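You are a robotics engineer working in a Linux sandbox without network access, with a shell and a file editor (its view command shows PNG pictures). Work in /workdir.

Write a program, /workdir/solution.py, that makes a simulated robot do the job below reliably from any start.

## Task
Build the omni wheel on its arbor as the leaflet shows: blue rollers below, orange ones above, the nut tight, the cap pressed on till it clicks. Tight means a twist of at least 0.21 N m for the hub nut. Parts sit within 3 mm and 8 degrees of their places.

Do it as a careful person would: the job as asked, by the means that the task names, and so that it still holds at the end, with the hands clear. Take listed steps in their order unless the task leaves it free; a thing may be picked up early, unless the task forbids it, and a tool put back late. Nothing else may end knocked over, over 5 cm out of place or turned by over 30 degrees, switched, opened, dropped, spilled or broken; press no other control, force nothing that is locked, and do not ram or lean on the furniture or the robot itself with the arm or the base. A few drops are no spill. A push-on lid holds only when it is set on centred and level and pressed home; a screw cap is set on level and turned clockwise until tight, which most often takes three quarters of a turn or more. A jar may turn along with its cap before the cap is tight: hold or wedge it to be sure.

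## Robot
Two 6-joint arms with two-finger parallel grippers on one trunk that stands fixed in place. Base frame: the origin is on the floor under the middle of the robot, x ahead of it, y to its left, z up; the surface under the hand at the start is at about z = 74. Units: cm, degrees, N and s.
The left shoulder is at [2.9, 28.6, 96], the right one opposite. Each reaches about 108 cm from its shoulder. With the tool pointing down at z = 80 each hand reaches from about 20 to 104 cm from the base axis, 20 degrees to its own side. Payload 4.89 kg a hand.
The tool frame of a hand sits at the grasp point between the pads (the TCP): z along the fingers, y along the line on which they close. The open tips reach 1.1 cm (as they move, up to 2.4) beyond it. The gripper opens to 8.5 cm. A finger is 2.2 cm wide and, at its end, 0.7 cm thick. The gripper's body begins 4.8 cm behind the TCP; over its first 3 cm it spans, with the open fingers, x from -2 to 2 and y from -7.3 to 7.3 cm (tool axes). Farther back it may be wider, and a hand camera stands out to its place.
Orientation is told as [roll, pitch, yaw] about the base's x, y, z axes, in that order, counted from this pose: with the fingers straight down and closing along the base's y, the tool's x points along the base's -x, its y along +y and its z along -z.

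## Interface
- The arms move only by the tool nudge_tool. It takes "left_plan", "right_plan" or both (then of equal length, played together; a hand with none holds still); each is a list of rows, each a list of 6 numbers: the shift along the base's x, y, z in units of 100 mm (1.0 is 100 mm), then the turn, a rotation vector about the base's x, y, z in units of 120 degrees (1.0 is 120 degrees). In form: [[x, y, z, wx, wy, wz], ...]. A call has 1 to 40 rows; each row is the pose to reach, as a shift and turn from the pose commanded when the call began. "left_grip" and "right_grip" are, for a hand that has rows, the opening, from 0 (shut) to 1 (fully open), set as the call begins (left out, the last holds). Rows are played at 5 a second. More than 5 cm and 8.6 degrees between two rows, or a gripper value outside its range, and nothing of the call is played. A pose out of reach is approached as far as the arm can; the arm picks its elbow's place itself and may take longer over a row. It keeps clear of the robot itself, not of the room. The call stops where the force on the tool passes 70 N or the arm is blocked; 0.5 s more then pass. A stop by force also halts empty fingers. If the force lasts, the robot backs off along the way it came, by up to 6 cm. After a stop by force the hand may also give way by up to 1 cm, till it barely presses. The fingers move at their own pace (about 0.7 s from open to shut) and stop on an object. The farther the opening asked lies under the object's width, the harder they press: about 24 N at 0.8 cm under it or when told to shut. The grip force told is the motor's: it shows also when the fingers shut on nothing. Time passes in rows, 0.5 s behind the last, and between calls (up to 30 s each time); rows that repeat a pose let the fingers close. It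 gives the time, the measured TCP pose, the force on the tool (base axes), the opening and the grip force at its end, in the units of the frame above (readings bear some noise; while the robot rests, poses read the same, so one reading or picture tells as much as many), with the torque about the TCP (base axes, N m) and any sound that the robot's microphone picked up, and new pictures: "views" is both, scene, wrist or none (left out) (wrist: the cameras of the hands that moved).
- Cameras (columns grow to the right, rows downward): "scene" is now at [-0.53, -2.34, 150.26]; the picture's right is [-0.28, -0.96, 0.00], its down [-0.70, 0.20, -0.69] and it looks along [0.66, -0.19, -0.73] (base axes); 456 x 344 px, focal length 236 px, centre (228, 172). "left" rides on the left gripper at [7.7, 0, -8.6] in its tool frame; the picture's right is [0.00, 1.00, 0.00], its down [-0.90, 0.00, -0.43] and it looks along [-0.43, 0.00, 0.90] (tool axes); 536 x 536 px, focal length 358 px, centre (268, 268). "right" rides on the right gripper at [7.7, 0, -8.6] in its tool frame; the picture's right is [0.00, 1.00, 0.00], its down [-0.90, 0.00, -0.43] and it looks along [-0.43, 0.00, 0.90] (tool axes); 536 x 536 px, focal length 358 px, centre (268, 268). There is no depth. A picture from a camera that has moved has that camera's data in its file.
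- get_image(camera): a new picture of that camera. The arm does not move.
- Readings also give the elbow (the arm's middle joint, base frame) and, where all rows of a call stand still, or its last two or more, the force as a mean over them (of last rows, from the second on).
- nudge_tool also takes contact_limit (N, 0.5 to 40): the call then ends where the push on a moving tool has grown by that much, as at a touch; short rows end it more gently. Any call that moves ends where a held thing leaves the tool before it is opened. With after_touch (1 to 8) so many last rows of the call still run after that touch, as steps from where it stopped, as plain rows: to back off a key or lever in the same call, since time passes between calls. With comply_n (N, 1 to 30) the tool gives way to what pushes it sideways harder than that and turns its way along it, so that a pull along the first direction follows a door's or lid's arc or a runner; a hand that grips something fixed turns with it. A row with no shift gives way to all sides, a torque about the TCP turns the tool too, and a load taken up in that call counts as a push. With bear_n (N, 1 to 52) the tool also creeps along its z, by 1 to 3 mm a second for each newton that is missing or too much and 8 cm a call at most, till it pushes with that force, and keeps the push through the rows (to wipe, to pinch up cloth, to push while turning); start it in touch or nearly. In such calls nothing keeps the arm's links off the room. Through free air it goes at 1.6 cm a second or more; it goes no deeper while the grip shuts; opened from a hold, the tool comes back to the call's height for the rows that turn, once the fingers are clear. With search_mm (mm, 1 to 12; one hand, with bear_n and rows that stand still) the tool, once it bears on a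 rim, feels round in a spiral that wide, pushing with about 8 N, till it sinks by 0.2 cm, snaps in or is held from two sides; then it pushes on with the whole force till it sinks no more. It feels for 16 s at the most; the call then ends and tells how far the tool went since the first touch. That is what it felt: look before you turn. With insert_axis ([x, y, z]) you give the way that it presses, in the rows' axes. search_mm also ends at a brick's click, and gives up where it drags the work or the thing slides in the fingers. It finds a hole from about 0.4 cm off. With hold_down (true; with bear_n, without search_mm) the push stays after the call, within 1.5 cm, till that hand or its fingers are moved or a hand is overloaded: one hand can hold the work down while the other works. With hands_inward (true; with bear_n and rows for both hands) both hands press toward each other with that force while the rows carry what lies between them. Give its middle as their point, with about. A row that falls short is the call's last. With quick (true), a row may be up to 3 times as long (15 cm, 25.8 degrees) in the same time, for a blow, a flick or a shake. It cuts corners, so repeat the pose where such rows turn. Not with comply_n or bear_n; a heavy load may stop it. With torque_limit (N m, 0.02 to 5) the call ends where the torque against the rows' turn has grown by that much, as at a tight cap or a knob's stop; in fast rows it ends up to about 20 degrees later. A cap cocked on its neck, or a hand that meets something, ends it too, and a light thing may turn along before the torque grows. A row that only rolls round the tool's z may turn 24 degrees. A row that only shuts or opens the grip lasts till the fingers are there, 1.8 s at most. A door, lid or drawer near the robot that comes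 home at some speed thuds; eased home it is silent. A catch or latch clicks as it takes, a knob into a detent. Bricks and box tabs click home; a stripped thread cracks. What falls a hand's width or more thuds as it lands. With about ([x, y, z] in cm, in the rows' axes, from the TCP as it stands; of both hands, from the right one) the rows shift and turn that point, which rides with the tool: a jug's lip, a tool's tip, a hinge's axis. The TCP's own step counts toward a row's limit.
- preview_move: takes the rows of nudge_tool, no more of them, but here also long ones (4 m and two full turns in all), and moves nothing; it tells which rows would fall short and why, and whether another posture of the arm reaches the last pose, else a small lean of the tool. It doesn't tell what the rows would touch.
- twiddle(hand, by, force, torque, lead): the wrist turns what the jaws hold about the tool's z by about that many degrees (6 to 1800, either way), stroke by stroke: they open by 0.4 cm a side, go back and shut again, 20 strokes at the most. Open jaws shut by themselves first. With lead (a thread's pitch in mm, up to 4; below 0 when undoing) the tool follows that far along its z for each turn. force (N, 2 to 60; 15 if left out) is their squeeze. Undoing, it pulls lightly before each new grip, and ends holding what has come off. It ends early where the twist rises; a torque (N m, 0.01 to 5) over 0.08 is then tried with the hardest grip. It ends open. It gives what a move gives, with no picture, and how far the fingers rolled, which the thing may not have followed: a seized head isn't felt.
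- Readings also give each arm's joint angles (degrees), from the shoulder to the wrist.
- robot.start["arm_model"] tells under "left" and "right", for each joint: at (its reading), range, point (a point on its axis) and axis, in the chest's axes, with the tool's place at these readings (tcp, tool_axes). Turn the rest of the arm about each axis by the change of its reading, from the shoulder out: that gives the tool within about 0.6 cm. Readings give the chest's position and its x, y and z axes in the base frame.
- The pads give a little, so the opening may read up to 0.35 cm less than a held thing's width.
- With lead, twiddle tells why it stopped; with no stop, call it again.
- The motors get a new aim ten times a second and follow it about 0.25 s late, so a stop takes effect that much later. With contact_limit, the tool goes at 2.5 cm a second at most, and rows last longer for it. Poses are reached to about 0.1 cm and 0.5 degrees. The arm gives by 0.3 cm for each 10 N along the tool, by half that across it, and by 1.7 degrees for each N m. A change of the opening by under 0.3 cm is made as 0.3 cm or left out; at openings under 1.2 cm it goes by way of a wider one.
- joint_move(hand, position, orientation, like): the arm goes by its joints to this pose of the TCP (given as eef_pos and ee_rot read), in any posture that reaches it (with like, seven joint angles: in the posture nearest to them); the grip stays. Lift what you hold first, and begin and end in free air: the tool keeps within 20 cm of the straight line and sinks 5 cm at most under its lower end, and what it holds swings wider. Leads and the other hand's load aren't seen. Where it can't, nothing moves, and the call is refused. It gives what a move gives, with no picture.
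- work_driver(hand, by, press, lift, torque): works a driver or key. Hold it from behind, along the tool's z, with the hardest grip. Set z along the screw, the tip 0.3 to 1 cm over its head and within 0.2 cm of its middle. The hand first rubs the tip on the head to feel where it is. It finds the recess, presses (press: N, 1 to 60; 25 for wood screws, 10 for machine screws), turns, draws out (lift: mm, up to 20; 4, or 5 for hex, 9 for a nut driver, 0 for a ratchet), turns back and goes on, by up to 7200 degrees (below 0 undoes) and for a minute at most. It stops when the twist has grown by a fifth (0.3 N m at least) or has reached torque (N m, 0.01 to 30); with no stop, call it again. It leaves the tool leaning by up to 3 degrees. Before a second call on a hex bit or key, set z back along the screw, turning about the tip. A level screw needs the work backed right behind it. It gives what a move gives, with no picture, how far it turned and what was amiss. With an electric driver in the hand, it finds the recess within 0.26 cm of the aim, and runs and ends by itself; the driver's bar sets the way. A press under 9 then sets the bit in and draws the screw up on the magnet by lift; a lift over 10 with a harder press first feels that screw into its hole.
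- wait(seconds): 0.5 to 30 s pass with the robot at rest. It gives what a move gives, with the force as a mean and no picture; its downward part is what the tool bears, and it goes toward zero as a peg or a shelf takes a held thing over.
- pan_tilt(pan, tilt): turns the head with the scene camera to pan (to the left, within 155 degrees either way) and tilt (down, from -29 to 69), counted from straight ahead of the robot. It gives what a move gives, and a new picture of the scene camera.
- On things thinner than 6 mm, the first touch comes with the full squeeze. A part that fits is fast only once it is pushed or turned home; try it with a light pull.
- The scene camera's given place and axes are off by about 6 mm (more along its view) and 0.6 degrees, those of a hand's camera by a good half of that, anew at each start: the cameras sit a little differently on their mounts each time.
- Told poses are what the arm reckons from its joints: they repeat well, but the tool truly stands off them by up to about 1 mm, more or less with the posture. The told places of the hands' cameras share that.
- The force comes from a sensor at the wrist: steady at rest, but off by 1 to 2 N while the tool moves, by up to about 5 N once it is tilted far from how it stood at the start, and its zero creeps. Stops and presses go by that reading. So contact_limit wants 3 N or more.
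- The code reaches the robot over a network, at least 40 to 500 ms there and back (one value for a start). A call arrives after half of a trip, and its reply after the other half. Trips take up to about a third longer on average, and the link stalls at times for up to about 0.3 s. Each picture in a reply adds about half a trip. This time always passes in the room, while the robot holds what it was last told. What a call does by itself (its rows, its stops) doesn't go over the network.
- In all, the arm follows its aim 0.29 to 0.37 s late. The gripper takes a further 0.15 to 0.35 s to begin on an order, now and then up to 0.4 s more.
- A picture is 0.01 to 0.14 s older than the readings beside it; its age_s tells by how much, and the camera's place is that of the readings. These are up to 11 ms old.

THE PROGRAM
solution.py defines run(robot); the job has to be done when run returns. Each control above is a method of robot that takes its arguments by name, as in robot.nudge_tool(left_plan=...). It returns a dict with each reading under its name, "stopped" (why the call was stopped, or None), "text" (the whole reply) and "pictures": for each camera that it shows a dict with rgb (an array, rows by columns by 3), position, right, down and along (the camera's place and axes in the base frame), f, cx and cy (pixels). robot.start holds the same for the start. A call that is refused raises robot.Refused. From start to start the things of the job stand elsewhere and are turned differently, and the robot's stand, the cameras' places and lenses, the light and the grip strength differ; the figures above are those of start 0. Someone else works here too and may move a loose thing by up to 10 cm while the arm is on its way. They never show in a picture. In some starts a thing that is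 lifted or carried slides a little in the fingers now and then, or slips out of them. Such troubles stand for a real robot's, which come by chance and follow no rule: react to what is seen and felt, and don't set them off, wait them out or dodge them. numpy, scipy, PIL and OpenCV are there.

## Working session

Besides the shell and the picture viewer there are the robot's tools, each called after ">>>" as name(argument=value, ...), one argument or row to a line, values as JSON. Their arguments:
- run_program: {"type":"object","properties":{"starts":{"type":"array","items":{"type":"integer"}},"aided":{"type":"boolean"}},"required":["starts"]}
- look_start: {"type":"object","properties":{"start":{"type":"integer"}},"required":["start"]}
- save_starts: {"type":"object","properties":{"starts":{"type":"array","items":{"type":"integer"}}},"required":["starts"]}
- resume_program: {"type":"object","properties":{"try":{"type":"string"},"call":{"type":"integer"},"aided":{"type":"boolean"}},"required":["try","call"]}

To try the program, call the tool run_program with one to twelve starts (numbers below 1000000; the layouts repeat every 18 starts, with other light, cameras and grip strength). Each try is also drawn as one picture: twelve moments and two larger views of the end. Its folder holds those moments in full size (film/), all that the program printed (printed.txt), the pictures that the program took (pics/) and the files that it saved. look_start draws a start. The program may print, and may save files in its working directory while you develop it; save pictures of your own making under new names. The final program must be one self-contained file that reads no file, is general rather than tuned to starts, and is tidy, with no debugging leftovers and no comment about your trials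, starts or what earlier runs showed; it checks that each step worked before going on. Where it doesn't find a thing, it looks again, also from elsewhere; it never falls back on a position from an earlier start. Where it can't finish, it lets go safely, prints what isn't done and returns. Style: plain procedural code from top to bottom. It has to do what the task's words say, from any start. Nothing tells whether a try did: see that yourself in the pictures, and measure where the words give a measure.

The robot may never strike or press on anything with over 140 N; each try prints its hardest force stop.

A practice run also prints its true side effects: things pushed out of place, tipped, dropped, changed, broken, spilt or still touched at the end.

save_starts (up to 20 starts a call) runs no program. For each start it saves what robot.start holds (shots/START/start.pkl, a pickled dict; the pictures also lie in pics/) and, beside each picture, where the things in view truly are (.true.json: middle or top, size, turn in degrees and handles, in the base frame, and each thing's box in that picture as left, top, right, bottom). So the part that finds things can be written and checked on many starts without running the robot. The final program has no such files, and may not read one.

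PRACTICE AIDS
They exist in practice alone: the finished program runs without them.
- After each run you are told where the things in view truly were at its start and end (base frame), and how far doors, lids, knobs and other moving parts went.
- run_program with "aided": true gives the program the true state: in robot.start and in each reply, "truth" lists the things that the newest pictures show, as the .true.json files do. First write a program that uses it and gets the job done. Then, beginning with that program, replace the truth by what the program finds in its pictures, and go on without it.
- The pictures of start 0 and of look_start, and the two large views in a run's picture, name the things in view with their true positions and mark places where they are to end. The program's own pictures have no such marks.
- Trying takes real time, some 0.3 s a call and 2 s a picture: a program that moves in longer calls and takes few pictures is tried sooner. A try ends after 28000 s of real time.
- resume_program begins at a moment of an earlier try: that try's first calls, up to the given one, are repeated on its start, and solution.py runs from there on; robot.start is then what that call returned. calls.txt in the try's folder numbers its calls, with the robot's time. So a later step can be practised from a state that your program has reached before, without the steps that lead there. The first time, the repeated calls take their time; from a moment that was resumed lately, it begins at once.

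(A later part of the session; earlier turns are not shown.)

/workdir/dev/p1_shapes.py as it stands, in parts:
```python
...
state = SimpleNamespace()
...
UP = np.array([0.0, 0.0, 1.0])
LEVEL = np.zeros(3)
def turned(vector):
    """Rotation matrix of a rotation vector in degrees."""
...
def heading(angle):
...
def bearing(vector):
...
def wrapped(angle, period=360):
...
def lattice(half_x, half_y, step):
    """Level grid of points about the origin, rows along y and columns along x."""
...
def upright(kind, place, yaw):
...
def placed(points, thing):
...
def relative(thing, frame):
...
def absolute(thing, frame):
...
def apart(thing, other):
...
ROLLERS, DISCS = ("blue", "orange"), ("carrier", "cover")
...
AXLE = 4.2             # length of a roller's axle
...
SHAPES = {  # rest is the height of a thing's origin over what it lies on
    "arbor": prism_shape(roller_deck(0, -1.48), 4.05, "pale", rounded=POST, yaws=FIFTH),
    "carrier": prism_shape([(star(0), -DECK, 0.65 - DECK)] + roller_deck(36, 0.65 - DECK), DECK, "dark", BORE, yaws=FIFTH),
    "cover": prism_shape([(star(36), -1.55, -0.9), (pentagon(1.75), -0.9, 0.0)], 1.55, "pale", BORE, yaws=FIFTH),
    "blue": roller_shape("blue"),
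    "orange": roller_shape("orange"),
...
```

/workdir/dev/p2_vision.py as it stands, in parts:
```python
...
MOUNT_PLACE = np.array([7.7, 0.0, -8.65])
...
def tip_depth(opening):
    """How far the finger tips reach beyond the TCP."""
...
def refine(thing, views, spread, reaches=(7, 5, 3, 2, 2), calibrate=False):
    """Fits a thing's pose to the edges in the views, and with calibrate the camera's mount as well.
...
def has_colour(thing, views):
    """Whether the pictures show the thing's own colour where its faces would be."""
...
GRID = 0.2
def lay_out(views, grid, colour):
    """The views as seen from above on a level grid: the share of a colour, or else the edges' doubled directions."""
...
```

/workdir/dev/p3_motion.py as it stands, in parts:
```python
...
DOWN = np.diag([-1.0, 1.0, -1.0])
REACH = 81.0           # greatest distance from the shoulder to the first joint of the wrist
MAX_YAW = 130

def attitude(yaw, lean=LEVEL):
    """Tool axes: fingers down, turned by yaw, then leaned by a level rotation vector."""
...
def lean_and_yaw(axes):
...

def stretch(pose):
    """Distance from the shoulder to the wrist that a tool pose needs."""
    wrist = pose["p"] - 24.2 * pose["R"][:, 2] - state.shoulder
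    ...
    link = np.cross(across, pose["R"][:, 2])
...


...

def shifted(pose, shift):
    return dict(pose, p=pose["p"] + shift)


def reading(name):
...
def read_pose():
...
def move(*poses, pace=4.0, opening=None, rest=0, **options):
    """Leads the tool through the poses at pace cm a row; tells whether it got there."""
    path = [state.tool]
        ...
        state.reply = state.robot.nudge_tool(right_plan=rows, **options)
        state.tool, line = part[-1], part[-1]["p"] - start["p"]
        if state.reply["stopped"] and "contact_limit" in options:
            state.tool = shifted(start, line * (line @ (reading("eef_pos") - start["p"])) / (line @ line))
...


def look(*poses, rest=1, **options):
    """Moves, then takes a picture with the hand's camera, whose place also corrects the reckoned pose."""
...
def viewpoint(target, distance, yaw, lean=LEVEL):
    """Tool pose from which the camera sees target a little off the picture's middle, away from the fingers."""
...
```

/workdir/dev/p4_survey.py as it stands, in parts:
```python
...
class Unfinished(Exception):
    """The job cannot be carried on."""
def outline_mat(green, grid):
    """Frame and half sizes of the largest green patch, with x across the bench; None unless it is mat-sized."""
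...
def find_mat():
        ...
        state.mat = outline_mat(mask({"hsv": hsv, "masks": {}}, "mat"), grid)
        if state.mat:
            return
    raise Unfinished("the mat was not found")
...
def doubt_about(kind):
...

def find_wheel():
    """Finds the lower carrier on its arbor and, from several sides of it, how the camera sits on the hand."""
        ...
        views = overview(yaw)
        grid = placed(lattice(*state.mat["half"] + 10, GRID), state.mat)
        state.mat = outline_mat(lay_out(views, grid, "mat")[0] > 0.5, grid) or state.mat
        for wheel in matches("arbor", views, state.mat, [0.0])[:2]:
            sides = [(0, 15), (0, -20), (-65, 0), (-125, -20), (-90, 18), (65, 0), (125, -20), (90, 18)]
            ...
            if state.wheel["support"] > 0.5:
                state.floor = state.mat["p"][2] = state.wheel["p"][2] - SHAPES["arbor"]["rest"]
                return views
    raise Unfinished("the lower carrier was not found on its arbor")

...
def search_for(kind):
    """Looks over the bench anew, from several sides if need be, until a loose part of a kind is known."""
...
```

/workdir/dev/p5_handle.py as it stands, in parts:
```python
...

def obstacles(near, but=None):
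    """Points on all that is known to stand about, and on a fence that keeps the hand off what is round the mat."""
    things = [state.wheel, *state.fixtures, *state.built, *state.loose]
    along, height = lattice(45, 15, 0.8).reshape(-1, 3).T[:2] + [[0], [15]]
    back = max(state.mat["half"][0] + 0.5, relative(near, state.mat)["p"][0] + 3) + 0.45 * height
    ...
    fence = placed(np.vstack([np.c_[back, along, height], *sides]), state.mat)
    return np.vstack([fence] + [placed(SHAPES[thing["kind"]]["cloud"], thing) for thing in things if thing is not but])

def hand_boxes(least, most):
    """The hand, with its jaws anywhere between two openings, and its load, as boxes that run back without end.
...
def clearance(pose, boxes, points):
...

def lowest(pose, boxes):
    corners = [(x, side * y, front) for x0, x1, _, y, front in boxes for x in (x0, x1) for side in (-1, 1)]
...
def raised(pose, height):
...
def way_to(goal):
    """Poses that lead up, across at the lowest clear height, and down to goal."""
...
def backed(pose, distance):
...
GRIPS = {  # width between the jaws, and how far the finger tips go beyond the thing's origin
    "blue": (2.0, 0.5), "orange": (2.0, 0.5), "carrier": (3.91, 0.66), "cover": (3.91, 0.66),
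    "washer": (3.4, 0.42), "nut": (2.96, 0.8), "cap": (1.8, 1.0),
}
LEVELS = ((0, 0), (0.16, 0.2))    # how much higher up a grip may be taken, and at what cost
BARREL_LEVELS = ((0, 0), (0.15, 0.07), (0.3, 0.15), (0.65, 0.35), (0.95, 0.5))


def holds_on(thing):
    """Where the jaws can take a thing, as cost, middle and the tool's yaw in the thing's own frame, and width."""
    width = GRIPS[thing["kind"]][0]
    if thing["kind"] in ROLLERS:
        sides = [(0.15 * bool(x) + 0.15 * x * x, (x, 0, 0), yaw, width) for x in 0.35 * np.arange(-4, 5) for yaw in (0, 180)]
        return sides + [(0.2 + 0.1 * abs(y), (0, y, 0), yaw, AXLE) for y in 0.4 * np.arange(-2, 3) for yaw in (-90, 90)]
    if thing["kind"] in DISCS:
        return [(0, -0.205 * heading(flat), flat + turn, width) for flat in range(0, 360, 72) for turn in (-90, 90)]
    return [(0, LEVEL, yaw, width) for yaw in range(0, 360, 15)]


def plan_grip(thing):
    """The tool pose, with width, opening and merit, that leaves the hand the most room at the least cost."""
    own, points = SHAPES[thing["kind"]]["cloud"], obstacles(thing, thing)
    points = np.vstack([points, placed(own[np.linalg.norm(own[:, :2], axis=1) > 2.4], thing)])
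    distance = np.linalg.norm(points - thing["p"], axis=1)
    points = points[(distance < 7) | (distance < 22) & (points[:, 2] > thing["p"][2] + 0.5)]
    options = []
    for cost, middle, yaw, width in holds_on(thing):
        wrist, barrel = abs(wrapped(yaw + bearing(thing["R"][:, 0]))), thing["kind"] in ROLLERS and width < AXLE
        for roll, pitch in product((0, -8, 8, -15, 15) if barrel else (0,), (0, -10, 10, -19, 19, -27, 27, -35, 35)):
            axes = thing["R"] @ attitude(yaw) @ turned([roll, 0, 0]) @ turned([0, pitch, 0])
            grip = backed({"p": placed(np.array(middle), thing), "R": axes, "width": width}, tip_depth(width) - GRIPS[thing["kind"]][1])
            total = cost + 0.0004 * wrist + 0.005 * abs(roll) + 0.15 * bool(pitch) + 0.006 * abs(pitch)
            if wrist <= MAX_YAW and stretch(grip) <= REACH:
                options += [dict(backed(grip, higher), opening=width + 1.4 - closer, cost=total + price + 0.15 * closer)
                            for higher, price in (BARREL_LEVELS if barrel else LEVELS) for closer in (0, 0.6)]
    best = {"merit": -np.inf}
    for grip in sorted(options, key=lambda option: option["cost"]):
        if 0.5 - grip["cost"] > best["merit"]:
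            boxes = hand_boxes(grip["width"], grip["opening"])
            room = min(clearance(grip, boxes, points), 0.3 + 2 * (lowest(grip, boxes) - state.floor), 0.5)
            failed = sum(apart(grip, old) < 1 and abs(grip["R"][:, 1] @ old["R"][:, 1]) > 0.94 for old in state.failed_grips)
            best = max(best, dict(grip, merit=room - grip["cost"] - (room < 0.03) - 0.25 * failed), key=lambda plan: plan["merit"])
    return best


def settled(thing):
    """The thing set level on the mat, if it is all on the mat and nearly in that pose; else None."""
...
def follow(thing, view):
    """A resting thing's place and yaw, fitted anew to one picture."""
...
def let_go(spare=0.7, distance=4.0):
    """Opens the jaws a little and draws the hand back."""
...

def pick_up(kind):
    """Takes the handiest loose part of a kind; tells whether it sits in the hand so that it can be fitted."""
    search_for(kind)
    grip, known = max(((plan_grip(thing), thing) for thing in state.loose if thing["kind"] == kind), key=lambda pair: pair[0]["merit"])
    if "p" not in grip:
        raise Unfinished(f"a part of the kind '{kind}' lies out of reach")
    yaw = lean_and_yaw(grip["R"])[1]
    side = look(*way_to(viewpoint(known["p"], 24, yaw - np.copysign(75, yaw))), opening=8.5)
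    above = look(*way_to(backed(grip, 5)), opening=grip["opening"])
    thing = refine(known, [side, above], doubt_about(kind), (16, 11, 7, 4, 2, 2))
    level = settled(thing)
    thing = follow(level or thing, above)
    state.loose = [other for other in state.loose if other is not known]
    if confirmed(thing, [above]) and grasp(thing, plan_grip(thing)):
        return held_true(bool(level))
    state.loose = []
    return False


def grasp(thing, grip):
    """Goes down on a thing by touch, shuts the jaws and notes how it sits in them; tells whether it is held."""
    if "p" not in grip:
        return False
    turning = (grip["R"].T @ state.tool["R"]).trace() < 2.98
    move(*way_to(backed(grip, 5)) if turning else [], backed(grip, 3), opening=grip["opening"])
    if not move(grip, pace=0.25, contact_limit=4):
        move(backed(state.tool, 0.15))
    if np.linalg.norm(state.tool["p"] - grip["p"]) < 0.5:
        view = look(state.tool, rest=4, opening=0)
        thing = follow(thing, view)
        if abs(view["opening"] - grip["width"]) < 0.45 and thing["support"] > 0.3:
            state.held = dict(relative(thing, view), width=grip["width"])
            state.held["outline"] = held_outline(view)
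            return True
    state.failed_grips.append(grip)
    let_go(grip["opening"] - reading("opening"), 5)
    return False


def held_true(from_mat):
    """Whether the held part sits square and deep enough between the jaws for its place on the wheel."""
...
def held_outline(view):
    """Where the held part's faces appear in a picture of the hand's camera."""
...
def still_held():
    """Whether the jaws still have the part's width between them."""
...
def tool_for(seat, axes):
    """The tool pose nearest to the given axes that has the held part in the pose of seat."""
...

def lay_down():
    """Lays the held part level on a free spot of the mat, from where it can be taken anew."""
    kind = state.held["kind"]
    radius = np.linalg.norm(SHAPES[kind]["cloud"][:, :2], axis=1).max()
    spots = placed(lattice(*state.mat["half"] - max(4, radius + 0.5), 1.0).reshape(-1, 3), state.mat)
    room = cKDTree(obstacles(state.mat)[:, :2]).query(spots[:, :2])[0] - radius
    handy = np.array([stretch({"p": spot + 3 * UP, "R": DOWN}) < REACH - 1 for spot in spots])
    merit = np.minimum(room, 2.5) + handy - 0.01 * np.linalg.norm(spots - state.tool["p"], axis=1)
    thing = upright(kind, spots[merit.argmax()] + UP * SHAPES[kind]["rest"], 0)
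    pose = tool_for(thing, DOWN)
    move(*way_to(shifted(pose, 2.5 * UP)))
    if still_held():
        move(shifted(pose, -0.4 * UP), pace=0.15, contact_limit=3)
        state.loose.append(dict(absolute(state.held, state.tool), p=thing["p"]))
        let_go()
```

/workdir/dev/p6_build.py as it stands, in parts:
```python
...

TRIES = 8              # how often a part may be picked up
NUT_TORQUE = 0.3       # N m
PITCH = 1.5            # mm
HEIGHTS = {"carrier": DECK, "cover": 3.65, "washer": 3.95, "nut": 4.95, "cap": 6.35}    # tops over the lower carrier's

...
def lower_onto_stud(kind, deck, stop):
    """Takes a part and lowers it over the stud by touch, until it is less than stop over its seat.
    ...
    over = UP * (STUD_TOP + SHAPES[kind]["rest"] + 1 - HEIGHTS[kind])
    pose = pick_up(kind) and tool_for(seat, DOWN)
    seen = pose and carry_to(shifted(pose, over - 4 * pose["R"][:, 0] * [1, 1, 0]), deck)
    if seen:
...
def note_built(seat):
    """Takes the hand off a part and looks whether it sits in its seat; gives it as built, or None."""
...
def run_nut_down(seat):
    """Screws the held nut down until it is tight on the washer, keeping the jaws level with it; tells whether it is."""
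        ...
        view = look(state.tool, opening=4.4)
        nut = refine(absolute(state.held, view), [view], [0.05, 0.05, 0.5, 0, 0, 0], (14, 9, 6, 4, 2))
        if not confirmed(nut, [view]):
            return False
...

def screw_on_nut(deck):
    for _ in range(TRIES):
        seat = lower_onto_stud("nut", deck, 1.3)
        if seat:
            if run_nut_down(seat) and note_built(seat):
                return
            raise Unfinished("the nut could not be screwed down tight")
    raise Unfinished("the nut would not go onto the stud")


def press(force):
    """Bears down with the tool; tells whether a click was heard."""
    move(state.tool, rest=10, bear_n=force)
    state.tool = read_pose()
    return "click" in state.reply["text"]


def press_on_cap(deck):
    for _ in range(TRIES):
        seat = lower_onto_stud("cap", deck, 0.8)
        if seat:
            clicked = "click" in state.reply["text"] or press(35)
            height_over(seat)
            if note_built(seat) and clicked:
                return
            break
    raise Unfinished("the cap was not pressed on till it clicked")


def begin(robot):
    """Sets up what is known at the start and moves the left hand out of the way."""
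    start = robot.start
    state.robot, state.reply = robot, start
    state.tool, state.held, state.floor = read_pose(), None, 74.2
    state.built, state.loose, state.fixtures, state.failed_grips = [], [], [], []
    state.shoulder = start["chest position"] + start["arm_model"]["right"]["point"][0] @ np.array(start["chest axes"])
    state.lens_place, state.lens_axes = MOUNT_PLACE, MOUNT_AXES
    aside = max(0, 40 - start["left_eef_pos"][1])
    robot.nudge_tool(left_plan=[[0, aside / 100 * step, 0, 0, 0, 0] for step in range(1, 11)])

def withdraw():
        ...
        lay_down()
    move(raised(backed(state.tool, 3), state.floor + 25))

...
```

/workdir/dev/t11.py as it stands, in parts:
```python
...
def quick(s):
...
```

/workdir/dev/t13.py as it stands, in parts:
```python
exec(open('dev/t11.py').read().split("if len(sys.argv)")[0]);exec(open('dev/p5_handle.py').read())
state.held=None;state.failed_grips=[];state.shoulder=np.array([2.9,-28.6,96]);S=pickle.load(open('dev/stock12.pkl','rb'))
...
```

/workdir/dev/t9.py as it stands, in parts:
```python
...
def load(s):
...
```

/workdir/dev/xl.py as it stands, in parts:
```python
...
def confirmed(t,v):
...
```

View /workdir/view/a.png

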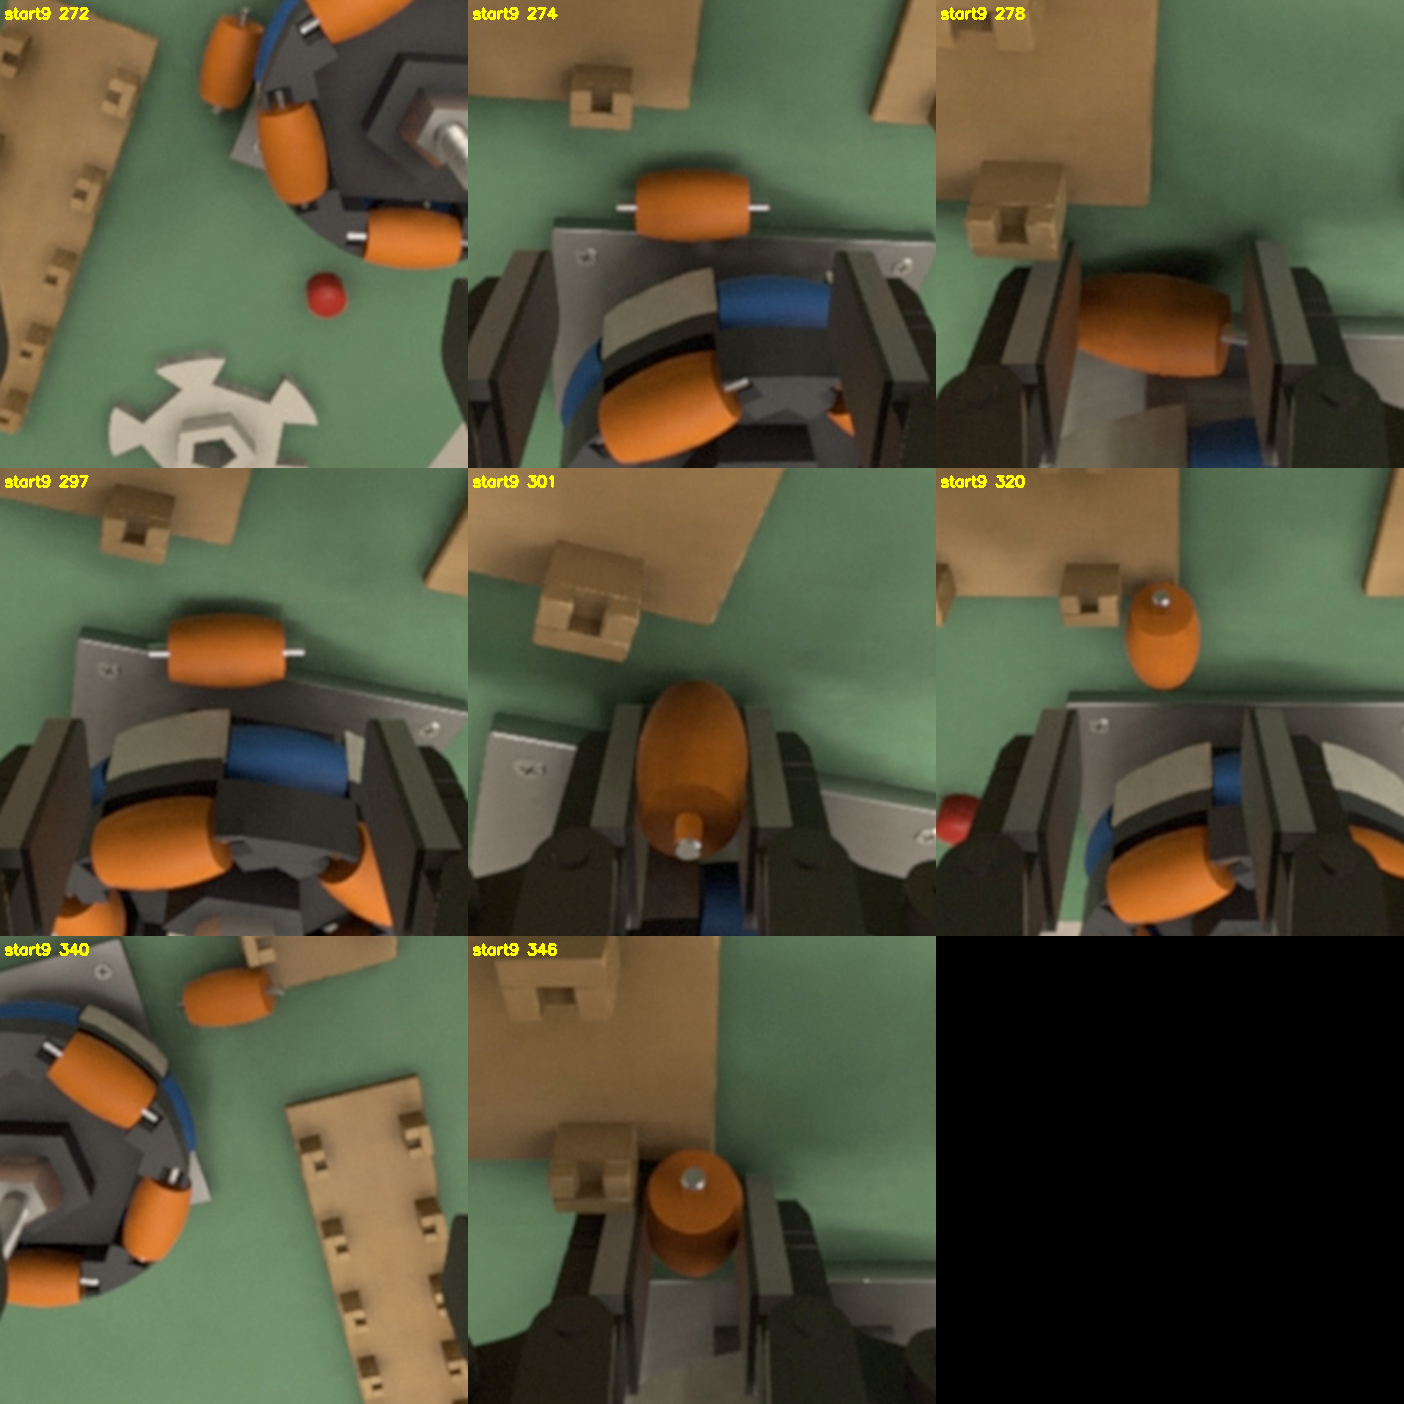

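```bash
cd /workdir; awk '{n=substr($2,2)+0; if(n>=314)print}' runs/014_start3/log.txt | cut -c1-420; echo; awk '{n=substr($2,2)+0; if(n>=345)print}' runs/014_start1/log.txt | grep -v -e follow -e fit2 | cut -c1-420; python3 - <<'E'
import pickle
s=pickle.load(open('/workdir/shots/1/start.pkl','rb'));print([k for k in s])
T=pickle.load(open('/workdir/dev/truth.pkl','rb'));print(type(T),list(T)[:20]);x=T[list(T)[0]];print(str(x)[:600])
E
cat dev/t11.py | head -20
```

```text
1110 #315   outline [0.4 0. ]
1110 #315 carry cover [ 80.51 -24.47  81.91] ax [-0.001 -0.     1.   ] yaw 36.1 s0.83 n339 d [ 0.02  -0.002  0.003] 0.04
1123 #317   * nudge_tool {'contact_limit': 3} stop: stopped in row 14 (right hand): the force on the tool changed by as much as was asked; the commanded pose now  [] F [0.5, 0.6, 0.8] T [-0.13, -0.02, 0.02] o 3.0
1123 #317   height 0.88 lat [-0.    0.08]
1358 #318   * twiddle {'hand': 'right', 'by': 1800, 'force': 15, 'torque': 0.3, 'lead': 1.5} stop: None [] F [-0.1, 0.0, 0.3] T [-0.01, -0.01, 0.0] o 4.51
1358 #318      ['fingers rolled: 1050.0', 'strokes: 7']
1565 #322   * twiddle {'hand': 'right', 'by': 1800, 'force': 15, 'torque': 0.3, 'lead': 1.5} stop: None [] F [-0.2, 0.6, 0.5] T [-0.09, -0.04, -0.01] o 4.39
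1565 #322      ['fingers rolled: 900.0', 'strokes: 6']
1682 #326   * twiddle {'hand': 'right', 'by': 1800, 'force': 15, 'torque': 0.3, 'lead': 1.5} stop: the twist at the wrist rose to the torque asked for [] F [-0.3, 0.1, 0.6] T [-0.02, -0.04, 0.01] o 4.37
1682 #326      ['fingers rolled: 228.0', 'strokes: 4', 'stopped: the twist at the wrist rose to the torque asked for']
1684 #328   UNCONFIRMED nut [ 80.38 -24.41  83.24] ax [-0.022 -0.     1.   ] yaw 3.5 s0.28 n88 True
1692 #330   * nudge_tool {'contact_limit': 3} stop: stopped in row 8 (right hand): the force on the tool changed by as much as was asked; the commanded pose now l [] F [-0.3, -0.2, 0.8] T [0.03, -0.04, 0.03] o 4.37
1704 #332 LAY DOWN

1172 #346   * nudge_tool {'contact_limit': 3} stop: stopped in row 20 (right hand): the force on the tool changed by as much as was asked; the commanded pose now  [] F [0.2, -0.3, 1.4] T [0.02, -0.01, -0.01] o 2.97
1178 #348 LAY DOWN
1201 #356 grasp True [ 88.66 -16.05  76.9 ] yaw -0 lean [-0.  0.] o4.4 m0.50 c0.00 open 2.97 held nut [-0.02 -0.02  1.62] ax [ 0.001 -0.    -1.   ] yaw 179.9 s0.93 n71
1208 #358   outline [-0.3 -0.3]
1208 #358 carry cover [ 80.59 -24.43  82.03] ax [-0.003 -0.001  1.   ] yaw 36.6 s0.83 n338 d [ 0.013 -0.021  0.002] 0.23
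1221 #360   * nudge_tool {'contact_limit': 3} stop: stopped in row 13 (right hand): the force on the tool changed by as much as was asked; the commanded pose now  [] F [0.3, -0.2, 1.0] T [0.03, 0.02, 0.01] o 2.97
1221 #360   height 0.82 lat [-0.03 -0.03]
1468 #361   * twiddle {'hand': 'right', 'by': 1800, 'force': 15, 'torque': 0.3, 'lead': 1.5} stop: None [] F [0.4, -0.7, 0.4] T [0.09, 0.07, 0.0] o 4.49
1468 #361      ['fingers rolled: 1050.0', 'strokes: 7']
1679 #365   * twiddle {'hand': 'right', 'by': 1800, 'force': 15, 'torque': 0.3, 'lead': 1.5} stop: None [] F [0.8, -0.5, 0.3] T [0.06, 0.11, 0.0] o 4.49
1679 #365      ['fingers rolled: 900.0', 'strokes: 6']
1801 #369   * twiddle {'hand': 'right', 'by': 1800, 'force': 15, 'torque': 0.3, 'lead': 1.5} stop: the twist at the wrist rose to the torque asked for [] F [0.2, -0.5, 0.7] T [0.05, 0.05, 0.01] o 4.49
1801 #369      ['fingers rolled: 249.0', 'strokes: 4', 'stopped: the twist at the wrist rose to the torque asked for']
1829 #379 SEATED nut [ 80.61 -24.47  83.28] ax [ 0.019 -0.008  1.   ] yaw 36.6 s0.78 n253 [-0.   -0.05 -0.05]
1829 #379 dump
1850 #387 grasp True [ 76.28 -41.4   77.12] yaw -0 lean [-0. -0.] o3.2 m0.50 c0.00 open 1.76 held cap [-0.02 -0.01  1.41] ax [-0.005 -0.003 -1.   ] yaw -179.6 s0.47 n34
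1857 #389   outline [0. 0.]
1857 #389 carry cover [ 80.59 -24.45  82.03] ax [-0.003 -0.001  1.   ] yaw 37.5 s0.79 n340 d [ 0.021 -0.042  0.002] 1.11
1867 #391   * nudge_tool {'contact_limit': 3} stop: stopped in row 11 (right hand): the force on the tool changed by as much as was asked; the commanded pose now  [] F [-0.4, -0.5, 1.5] T [0.08, 0.04, 0.02] o 1.76
1867 #391   height 0.24 lat [-0.02  0.  ]
1880 #392   * nudge_tool {'bear_n': 35} stop: None ['heard: snap'] F [-6.4, -2.7, 35.0] T [0.17, 0.29, 0.01] o 1.76
1880 #392      ["right joints allow a turn about the tool's z of: [170.0, -170.0]", 'heard: snap']
1880 #392   height -0.44 lat [ 0.03 -0.03]
1913 #400 SEATED cap [ 80.56 -24.43  84.81] ax [-0.042  0.016  0.999] yaw 37.6 s0.84 n123 [-0.02  0.03  0.08]
['stopped', 'text', 'time_s', 'left_eef_pos', 'left_ee_rot', 'left_contact_force', 'left_ft_torque', 'left_opening', 'left_gripper_force', 'left_joint angles', 'left_elbow', 'right_eef_pos', 'right_ee_rot', 'right_contact_force', 'right_ft_torque', 'right_opening', 'right_gripper_force', 'right_joint angles', 'right_elbow', 'chest position', 'chest axes', 'head pan, tilt', 'pictures', 'arm_model']
<class 'dict'> [0, 1, 2, 3, 4, 5, 6, 7, 8, 9, 10, 11, 12, 13, 14, 15, 16, 17]
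[{'name': 'middle carrier', 'centre': [81.4, -0.4, 75.2], 'size': [10.7, 10.6, 2.1], 'yaw': 121.0, 'tilt': 0, 'foot_top_z': [74.2, 76.3], 'box': [158, 150, 182, 169]}, {'name': 'wheel cover', 'centre': [83.0, -37.3, 75.0], 'size': [10.7, 10.4, 1.5], 'yaw': -131.0, 'tilt': 0, 'foot_top_z': [74.2, 75.7], 'box': [235, 136, 256, 151]}, {'name': 'blue roller', 'centre': [62.7, -12.7, 75.2], 'size': [4.2, 2.0, 2.0], 'yaw': 166.0, 'tilt': 0, 'foot_top_z': [74.2, 76.2], 'box': [204, 180, 208, 188]}, {'name': 'blue roller', 'centre': [89.7, -16.1, 75.2], 'size': [4.2, 2.0, 2.0], 'yaw': -9.0, 'tilt': 0,
__name__='x'
exec(open('dev/t9.py').read())
import os
if not os.path.exists('dev/cal12.pkl'):
    C={}
    for s in (0,1,2,3,4,8,9,12,13,15,16,17):
        load(s);C[s]=(state.lens_place,state.lens_axes,state.wheel,state.mat,state.floor)
    pickle.dump(C,open('dev/cal12.pkl','wb'))
C=pickle.load(open('dev/cal12.pkl','rb'))
def quick(s):
    P,_=pickle.load(open(f'runs/011_start{s}/P.pkl','rb'))
    state.lens_place,state.lens_axes,state.wheel,state.mat,state.floor=C[s];state.built=[]
    V=[make_view(*p) for p in P];return V[:6],V[6:14]
if len(sys.argv)>1 and sys.argv[1]=='col':
  for s in C:
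    views,close=quick(s);out=f'{s:2d}'
    for name,r,dz in (('hub nut',1.0,.5),('hub cap',.4,.6),('hub washer',1.1,.15),('wheel cover',2.6,.0),('middle carrier',2.6,0)):
        u=[u for u in T[s] if u['name']==name]
        if not u: continue
        u=u[0]
```

```bash
cd /workdir; cp -r dev /tmp/dev_v1; python3 - <<'E'
import re
def sub(path,a,b,n=1):
    s=open(path).read();assert s.count(a)>=1,(path,a);open(path,'w').write(s.replace(a,b) if n==0 else s.replace(a,b,n))
p='dev/p3_motion.py'
s=open(p).read()
i,j=s.index('def stretch'),s.index('def shifted')
s=s[:i]+'''def overreach(pose):
    """By how much a tool pose would take the forearm's end too far out, and too far to the right."""
    wrist = pose["p"] - 24.2 * pose["R"][:, 2] - state.shoulder
    across = heading(bearing(wrist) - np.degrees(np.arcsin(13.3 / np.linalg.norm(wrist[:2]))) + 90)
    link = np.cross(across, pose["R"][:, 2])
    end = wrist + 10 * link / np.linalg.norm(link) - 13.3 * across
    beside = (state.mat["p"] - state.shoulder - end) @ state.mat["R"][:, 1] - state.mat["half"][1]
    return np.linalg.norm(end) - REACH, beside - SIDE_ROOM


def within_reach(pose, pivot):
    """The pose, leaned about pivot toward the robot and away from the wall as far as the arm needs it."""
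    leans = turned(heading(bearing(pivot - state.shoulder) - 90)), turned(-state.mat["R"][:, 0])
    for _ in range(50):
        excess = overreach(pose)
        if max(excess) <= 0:
            break
        lean = leans[np.argmax(excess)]
        pose = {"p": pivot + lean @ (pose["p"] - pivot), "R": lean @ pose["R"]}
    return pose


'''+s[j:]
s=s.replace('''REACH = 81.0           # greatest distance from the shoulder to the first joint of the wrist
''','''REACH = 81.0           # greatest distance from the shoulder to the end of the forearm
SIDE_ROOM = 9.5        # how far that end may go beyond the mat's right edge, toward the wall
''')
s=s.replace('''        state.tool, line = part[-1], part[-1]["p"] - start["p"]
''','''        state.clicked |= any(f"heard: {sound}" in state.reply["text"] for sound in ("snap", "click"))
        state.tool, line = part[-1], part[-1]["p"] - start["p"]
''')
open(p,'w').write(s)

p='dev/p4_survey.py'
sub(p,'''def find_wheel():''','''def trace_mat(views):
    grid = placed(lattice(*state.mat["half"] + 10, GRID), state.mat)
    state.mat = outline_mat(lay_out(views, grid, "mat")[0] > 0.5, grid) or state.mat


def find_wheel():''')
sub(p,'''        grid = placed(lattice(*state.mat["half"] + 10, GRID), state.mat)
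        state.mat = outline_mat(lay_out(views, grid, "mat")[0] > 0.5, grid) or state.mat
        for wheel''','''        trace_mat(views)
        for wheel''')
sub(p,'''SHAPES["arbor"]["rest"]
                return views''','''SHAPES["arbor"]["rest"]
                trace_mat(views)
                return views''')

p='dev/p5_handle.py'
sub(p,'def obstacles(near, but=None):','def obstacles(near, *but):')
sub(p,'''    things = [state.wheel, *state.fixtures, *state.built, *state.loose]
''','''    things = [state.wheel, *state.fixtures, *state.built, *others(state.loose, *but)]
''')
sub(p,''' for thing in things if thing is not but])''',''' for thing in things])''')
sub(p,'''def obstacles(''','''def others(things, *but):
    return [thing for thing in things if all(thing is not other for other in but)]


def obstacles(''')
sub(p,'''def lowest(''','''def in_sight(thing, pose, points):
    """Whether none of the points stands between a thing and the camera of a tool pose."""
    line, offsets = placed(MOUNT_PLACE, pose) - thing["p"], points - thing["p"]
    along = offsets @ line / np.linalg.norm(line)
    return not np.any((along > 1.5) & ((offsets ** 2).sum(1) - along ** 2 < 0.6 ** 2))


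def lowest(''')
s=open(p).read()
i,j=s.index('LEVELS = ((0, 0)'),s.index('def settled')
s=s[:i]+'''LEVELS = ((0, 0), (0.16, 0.2))    # how much higher up a grip may be taken, and at what cost
BARREL_LEVELS = ((0, 0), (0.15, 0.08), (0.3, 0.25), (0.65, 0.9))
PITCHES = (0, -10, 10, -19, 19, -27, 27, -35, 35)


def holds_on(thing):
    """Where the jaws can take a thing: cost, middle and the tool's yaw in its own frame, width, rolls and levels."""
    width = GRIPS[thing["kind"]][0]
    if thing["kind"] in ROLLERS:
        sides = [(0.15 * bool(x) + 0.15 * x * x, (x, 0, 0), yaw, width, (0, -8, 8, -15, 15), BARREL_LEVELS)
                 for x in 0.35 * np.arange(-4, 5) for yaw in (0, 180)]
        ends = [(0.2 + 0.5 * y * y, (0, y, -0.05), yaw, AXLE, (0,), LEVELS[:1])
                for y in 0.3 * np.arange(-2, 3) for yaw in (-90, 90)]
        return sides + ends
    if thing["kind"] in DISCS:
        return [(0, -0.205 * heading(flat), flat + turn, width, (0,), LEVELS) for flat in range(0, 360, 72) for turn in (-90, 90)]
    return [(0, LEVEL, yaw, width, (0,), LEVELS) for yaw in range(0, 360, 15)]


def grips_on(thing):
    """The tool poses, with width, opening and cost, in which the arm can take a thing."""
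    for cost, middle, yaw, width, rolls, levels in holds_on(thing):
        wrist = abs(wrapped(yaw + bearing(thing["R"][:, 0])))
        for roll, pitch in product(rolls, PITCHES if wrist <= MAX_YAW else ()):
            axes = thing["R"] @ attitude(yaw) @ turned([roll, 0, 0]) @ turned([0, pitch, 0])
            grip = {"p": placed(np.array(middle), thing), "R": axes, "width": width}
            grip = backed(grip, tip_depth(width) - GRIPS[thing["kind"]][1])
            total = cost + 0.0004 * wrist + 0.005 * abs(roll) + 0.15 * bool(pitch) + 0.006 * abs(pitch)
            if max(overreach(grip)) <= 0:
                for (higher, price), closer in product(levels, (0, 0.6)):
                    yield dict(backed(grip, higher), opening=width + 1.4 - closer, cost=total + price + 0.15 * closer)


def plan_grip(thing, *ignored):
    """The grip, with its merit, that leaves the hand the most room and a view of the thing at the least cost."""
    own = SHAPES[thing["kind"]]["cloud"]
    points = np.vstack([obstacles(thing, thing, *ignored), placed(own[np.linalg.norm(own[:, :2], axis=1) > 2.4], thing)])
    distance = np.linalg.norm(points - thing["p"], axis=1)
    points = points[(distance < 7) | (distance < 22) & (points[:, 2] > thing["p"][2] + 0.5)]
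    best = {"merit": -np.inf}
    for grip in sorted(grips_on(thing), key=lambda grip: grip["cost"]):
        if 0.5 - grip["cost"] > best["merit"]:
            boxes = hand_boxes(grip["width"], grip["opening"])
            room = min(clearance(grip, boxes, points), 0.3 + 2 * (lowest(grip, boxes) - state.floor), 0.5)
            failed = sum(apart(grip, old) < 1 and abs(grip["R"][:, 1] @ old["R"][:, 1]) > 0.94 for old in state.failed_grips)
            merit = room - grip["cost"] - (room < 0.03) - 0.25 * failed - 0.5 * (not in_sight(thing, backed(grip, 5), points))
            best = max(best, dict(grip, merit=merit), key=lambda plan: plan["merit"])
    return best


'''+s[j:]
i,j=s.index('def pick_up'),s.index('def held_true')
s=s[:i]+'''def pick_up(kind):
    """Takes the handiest loose part of a kind, or first a part that lies in its way.

    Tells whether the part that was asked for sits in the hand so that it can be fitted.
    """
    search_for(kind)
    grip, thing = max(((plan_grip(thing), thing) for thing in state.loose if thing["kind"] == kind),
                      key=lambda pair: pair[0]["merit"])
    for other in others(state.loose, thing) if grip["merit"] < -0.15 else []:
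        if apart(other, thing) < 10 and other["kind"] != "washer":
            aside = plan_grip(other)
            if min(aside["merit"], plan_grip(thing, other)["merit"]) > grip["merit"] + 0.25:
                take(other, aside)
                return False
    if "p" not in grip:
        raise Unfinished(f"a part of the kind '{kind}' lies out of reach")
    return take(thing, grip)


def take(known, grip):
    """Looks at a part from two sides and grasps it; tells whether it sits in the hand so that it can be fitted."""
    yaw, points = lean_and_yaw(grip["R"])[1], obstacles(known, known)
    yaws = yaw - np.copysign(1, yaw) * np.array([75, -75, 130, 45])
    poses = [viewpoint(known["p"], 24, yaw) for yaw in yaws[np.abs(yaws) <= MAX_YAW]]
    side = look(*way_to(max(poses, key=lambda pose: in_sight(known, pose, points))), opening=8.5)
    above = look(*way_to(backed(grip, 5)), opening=grip["opening"])
    thing = refine(known, [side, above], doubt_about(known["kind"]), (16, 11, 7, 4, 2, 2))
    level = settled(thing)
    thing = follow(level or thing, above)
    state.loose = others(state.loose, known)
    if confirmed(thing, [above]):
        grip = plan_grip(thing)
        if "p" in grip and grasp(thing, grip):
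            return held_true(bool(level))
    state.failed_grips += [grip] * ("p" in grip)
    state.loose = []
    return False


def grasp(thing, grip):
    """Goes down on a thing by touch, shuts the jaws and notes how it sits in them; tells whether it is held."""
    turning = (grip["R"].T @ state.tool["R"]).trace() < 2.98
    move(*way_to(backed(grip, 5)) if turning else [], backed(grip, 3), opening=grip["opening"])
    for back in (0.4, 0.12):
        if move(grip, pace=0.25, contact_limit=4):
            break
        move(backed(state.tool, back))
    if np.linalg.norm(state.tool["p"] - grip["p"]) < 0.5:
        view = look(state.tool, rest=4, opening=0)
        thing = follow(thing, view)
        if abs(view["opening"] - grip["width"]) < 0.45 and thing["support"] > 0.3:
            state.held = dict(relative(thing, view), width=grip["width"])
            state.held["outline"] = held_outline(view)
            return True
    let_go(grip["opening"] - reading("opening"), 5)
    return False


'''+s[j:]
i=s.index('def lay_down')
s=s[:i]+'''def lay_down():
    """Lays the held part level on a free spot of the mat, from where it can be taken anew."""
    kind, width = state.held["kind"], state.held["width"]
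    margin = max(4, np.linalg.norm(SHAPES[kind]["cloud"][:, :2], axis=1).max() + 0.5)
    boxes, points, plans = hand_boxes(width, width + 1.4), obstacles(state.mat), []
    for spot in placed(lattice(*state.mat["half"] - margin, 1.5).reshape(-1, 3), state.mat):
        thing = upright(kind, spot + UP * SHAPES[kind]["rest"], 0)
        pose = tool_for(thing, DOWN)
        handy = sum(max(overreach({"p": spot + 4 * UP, "R": axes})) < -1 for axes in (DOWN, pose["R"]))
        room = clearance(pose, boxes, points[np.abs(points - spot).max(1) < 15])
        plans.append((min(room, 2.5) + handy - 0.01 * apart(thing, state.tool), thing, pose))
    _, thing, pose = max(plans, key=lambda plan: plan[0])
    move(*way_to(shifted(pose, 2.5 * UP)))
    if still_held():
        move(shifted(pose, -0.4 * UP), pace=0.15, contact_limit=3)
        state.loose.append(dict(absolute(state.held, state.tool), p=thing["p"]))
        let_go()
'''
open(p,'w').write(s)

p='dev/p6_build.py'
sub(p,'TRIES = 8              # how often a part may be picked up','TRIES = 12             # how often a part may be picked up')
sub(p,'"cap": 6.35}','"cap": 6.45}')
sub(p,'''    pose = pick_up(kind) and tool_for(seat, DOWN)
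''','''    pose = pick_up(kind) and min((tool_for(seat, attitude(yaw)) for yaw in (0, 45, -45, 90, -90)),
                                 key=lambda pose: max(*overreach(shifted(pose, over)), 0))
''')
sub(p,'''[0.05, 0.05, 0.5, 0, 0, 0], (14, 9, 6, 4, 2))
        if not confirmed(nut, [view]):''','''[0.15, 0.15, 0.5, 0, 0, 0], (14, 9, 6, 4, 2))
        if not has_colour(nut, [view]):''')
s=open(p).read()
i,j=s.index('def screw_on_nut'),s.index('def begin')
s=s[:i]+'''def screw_on_nut(deck):
    for _ in range(TRIES):
        seat = lower_onto_stud("nut", deck, 1.3)
        if seat:
            tight = run_nut_down(seat)
            if note_built(seat) and tight:
                return
            break
    raise Unfinished("the nut was not screwed down tight")


def press(force):
    """Bears down with the tool, unless the click has been heard already."""
    if not state.clicked:
        move(state.tool, rest=10, bear_n=force)
        state.tool = read_pose()


def press_on_cap(deck):
    """Presses the cap on with the jaws that hold it and, if it has not clicked then, with the shut finger tips."""
    for _ in range(TRIES):
        state.clicked = False
        seat = lower_onto_stud("cap", deck, 0.8)
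        if seat:
            press(35)
        if seat and note_built(seat):
            for force in (35, 50):
                if not state.clicked:
                    move(*way_to({"p": seat["p"] + UP * (tip_depth(1.0) + 0.8), "R": DOWN}), opening=0)
                    press(force)
                    move(backed(state.tool, 4), pace=1.0)
            if state.clicked:
                return
            state.built.pop()
            break
    raise Unfinished("the cap was not pressed on till it clicked")


'''+s[j:]
s=s.replace('''    state.tool, state.held, state.floor = read_pose(), None, 74.2
''','''    state.tool, state.held, state.clicked = read_pose(), None, False
    state.mat, state.floor = None, 74.2
''')
s=s.replace('''    move(raised(backed(state.tool, 3), state.floor + 25))''','''    if state.mat:
        move(raised(backed(state.tool, 3), state.floor + 25))''')
open(p,'w').write(s)
E
cat dev/t9.py | head -20; cat dev/t12.py
```

```text
import time,glob,sys
for f in ('p1_shapes','p2_vision','p3_motion','p4_survey','xc'): exec(open(f'dev/{f}.py').read())
T=pickle.load(open('dev/truth.pkl','rb'));ims=[]
N={'blue':'blue roller','orange':'orange roller','carrier':'middle carrier','cover':'wheel cover','washer':'hub washer','nut':'hub nut','cap':'hub cap'}
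def load(s):
    P,state.mat=pickle.load(open(f'runs/011_start{s}/P.pkl','rb'))
    V=[make_view(*p) for p in P];state.floor=74.2;state.built=[];state.lens_place, state.lens_axes = MOUNT_PLACE, MOUNT_AXES
    views,close=V[:6],V[6:14]
    grid = placed(lattice(*state.mat["half"] + 10, GRID), state.mat)
    state.mat = outline_mat(lay_out(views, grid, "mat")[0] > 0.5, grid)
    m=matches("arbor", views, state.mat, [0.0])
    wheel = refine(m[0], close[:2], [0.7, 0.7, 0.7, 0, 0, 4], (14, 10, 7, 5))
    state.wheel = refine(wheel, close, [1, 1, 1, 0, 0, 4], (20, 14, 10, 7, 5, 3, 2, 2), calibrate=True)
    state.floor = state.mat["p"][2] = state.wheel["p"][2] - SHAPES["arbor"]["rest"]
    for v in views: v['masks'].pop('clear',None)
    return views,close,[round(float(x['score']),2) for x in m]
if __name__=='__main__':
  for s in [int(a) for a in sys.argv[1:]] or (0,1,2,3,4,8,9,12,13,15,16,17):
    t0=time.time();views,close,m=load(s);t1=time.time()
    area = dict(shifted(state.mat, -state.mat["R"][:, 0]), half=state.mat["half"] + [3.5, 7])
exec(open('dev/t11.py').read().split("if len(sys.argv)")[0])
for s in [int(a) for a in sys.argv[1:]] or C:
    views,close=quick(s);t0=time.time()
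    area = dict(shifted(state.mat, -state.mat["R"][:, 0]), half=state.mat["half"] + [3.5, 7])
    out=f'{s:2d}'
    for kind in list(PARTS)+['rack']:
        f=recognise(kind,views,area,(0,) if kind=='rack' else LIFTS);out+=f' | {kind} '
        E=[]
        for t in f:
            c=[np.array(u['centre']) for u in T[s] if u['name']==N.get(kind)]
            d=min(c,key=lambda c:np.linalg.norm(c[:2]-t['p'][:2])) if c else None
            e=np.linalg.norm(d[:2]-t['p'][:2]) if c else 99
            dz=t['p'][2]-(d[2] if kind in('blue','orange') else 74.2+SHAPES[kind]['rest']+1.2*(kind=='washer'))
            E.append((t['support'],e,dz))
        if kind in('blue','orange','rack'):
            g=[x for x in E if x[1]<1] or E;out+='%d s%.2f e%.2f z%.2f'%(len(f),min(x[0] for x in E),max(x[1] for x in g)%99,max(abs(x[2]) for x in g))
        else: out+=' '.join('%.2f %.2f %+.2f'%(x[0],min(x[1],9),x[2]) for x in E)
    print(out,'%.1f'%(time.time()-t0),flush=True)
```

```bash
cd /workdir; cat > dev/t13.py <<'E'
exec(open('dev/t11.py').read().split("if len(sys.argv)")[0]);exec(open('dev/p5_handle.py').read())
state.held=None;state.failed_grips=[];S=pickle.load(open('dev/stock12.pkl','rb'))
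for s in [int(a) for a in sys.argv[1:]] or C:
    st=pickle.load(open(f'shots/{s}/start.pkl','rb'));state.shoulder=st["chest position"] + st["arm_model"]["right"]["point"][0] @ np.array(st["chest axes"])
    views,_=quick(s);trace_mat(views);state.fixtures,state.loose=S[s];t1=time.time()
    out=f'{s:2d} {len(state.loose)} half %s wheel over %s'%(state.mat['half'].round(1),np.round(overreach({'p':state.wheel['p']+9*UP,'R':DOWN}),0))
    for t in state.loose:
        g=plan_grip(t);m=g['merit']
        if 'p' not in g: out+=' | %s NONE %s'%(t['kind'],relative(t,state.mat)['p'].round(1));continue
        if m<0.0:
            l,y=lean_and_yaw(g['R']);h=relative(t,g)
            out+='\n     %s %s m%.2f r%.2f l%.0f y%.0f o%.1f x%.1f z%.2f%s'%(t['kind'],relative(t,state.mat)['p'][:2].round(0),m,m+g['cost'],np.linalg.norm(l),y,g['opening'],h['p'][0],h['p'][2],'' if settled(t) else ' U')
            if m<-0.15:
                for o in others(state.loose,t):
                    if apart(o,t)<10: out+=' [%s %.2f->%.2f]'%(o['kind'],plan_grip(o)['merit'],plan_grip(t,o)['merit'])
    print(out,'%.1f'%(time.time()-t1),flush=True)
E
python3 dev/t13.py
```

```text
 0 15 half [18.1 28.9] wheel over [-11. -23.]
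     orange [-4.  1.] m-0.04 r0.19 l0 y-85 o5.6 x-0.0 z1.69 1.3
 1 15 half [18.2 28.9] wheel over [-14. -24.]
     orange [-6. -4.] m-0.92 r0.07 l15 y-37 o3.4 x-0.0 z2.58 U [orange 0.49->-0.92] [orange 0.47->-0.92] 3.6
 2 15 half [18.  28.8] wheel over [-11. -23.]
     carrier [13. 27.] m-0.25 r0.10 l18 y2 o4.7 x0.0 z1.62 U
     orange [-5.  3.] m-0.41 r0.18 l9 y-42 o2.8 x-1.4 z1.93 U [blue 0.47->-0.41] [washer 0.50->-0.41]
     orange [ -3. -30.] m-0.13 r0.17 l10 y-10 o3.4 x0.0 z2.23 U 2.1
 3 15 half [18.2 28.9] wheel over [-14. -25.]
     orange [-10. -20.] m-0.15 r0.14 l9 y-73 o3.4 x0.7 z1.93 [orange 0.50->-0.15] [orange 0.36->-0.15] [orange 0.50->-0.15] [orange -0.34->-0.15]
     orange [ -2. -16.] m-0.34 r0.08 l21 y27 o2.8 x1.0 z1.93 U [blue 0.48->-0.34] [orange -0.15->-0.34] 4.8
 4 15 half [18.1 28.8] wheel over [-11. -23.]
     carrier [14. 29.] m-0.47 r0.14 l27 y15 o4.7 x-0.0 z1.78 U
     cover [  5. -29.] m-0.16 r0.08 l10 y89 o5.3 x-0.0 z1.62 U 1.3
 8 15 half [18.  28.9] wheel over [-13. -24.]
     orange [-4.  7.] m-0.65 r0.06 l11 y-63 o5.0 x-0.6 z1.80 U [blue 0.09->-0.65] [washer 0.50->-0.65] 2.9
 9 15 half [18.  28.8] wheel over [-20. -23.]
     blue [-8.  7.] m-0.02 r0.22 l5 y-87 o5.6 x-0.0 z1.69 U 1.1
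12 15 half [18.1 28.9] wheel over [-13. -24.]
     blue [-11.  22.] m-0.58 r0.06 l16 y33 o2.8 x0.0 z2.23 [blue 0.48->-0.58] [nut 0.48->0.37]
     blue [-5. -6.] m-0.83 r0.17 l15 y-62 o3.4 x-0.0 z2.58 U [blue 0.48->-0.83]
     orange [ -8. -34.] m-2.81 r-1.51 l14 y-6 o2.8 x-0.0 z2.58 U 4.1
13 15 half [18.1 28.9] wheel over [-11. -23.]
     carrier [12. 25.] m-0.16 r0.15 l10 y26 o4.7 x-0.0 z1.62 U
     cap [-3. -1.] m-0.14 r0.15 l17 y60 o3.2 x0.0 z1.44 0.9
15 15 half [18.2 28.9] wheel over [-23. -25.] 1.0
16 15 half [18.2 28.9] wheel over [-20. -23.] 1.1
17 15 half [18.2 28.9] wheel over [-17. -24.]
     carrier [19. 28.] m-0.25 r0.10 l17 y3 o4.7 x0.0 z1.62 U 1.2
```

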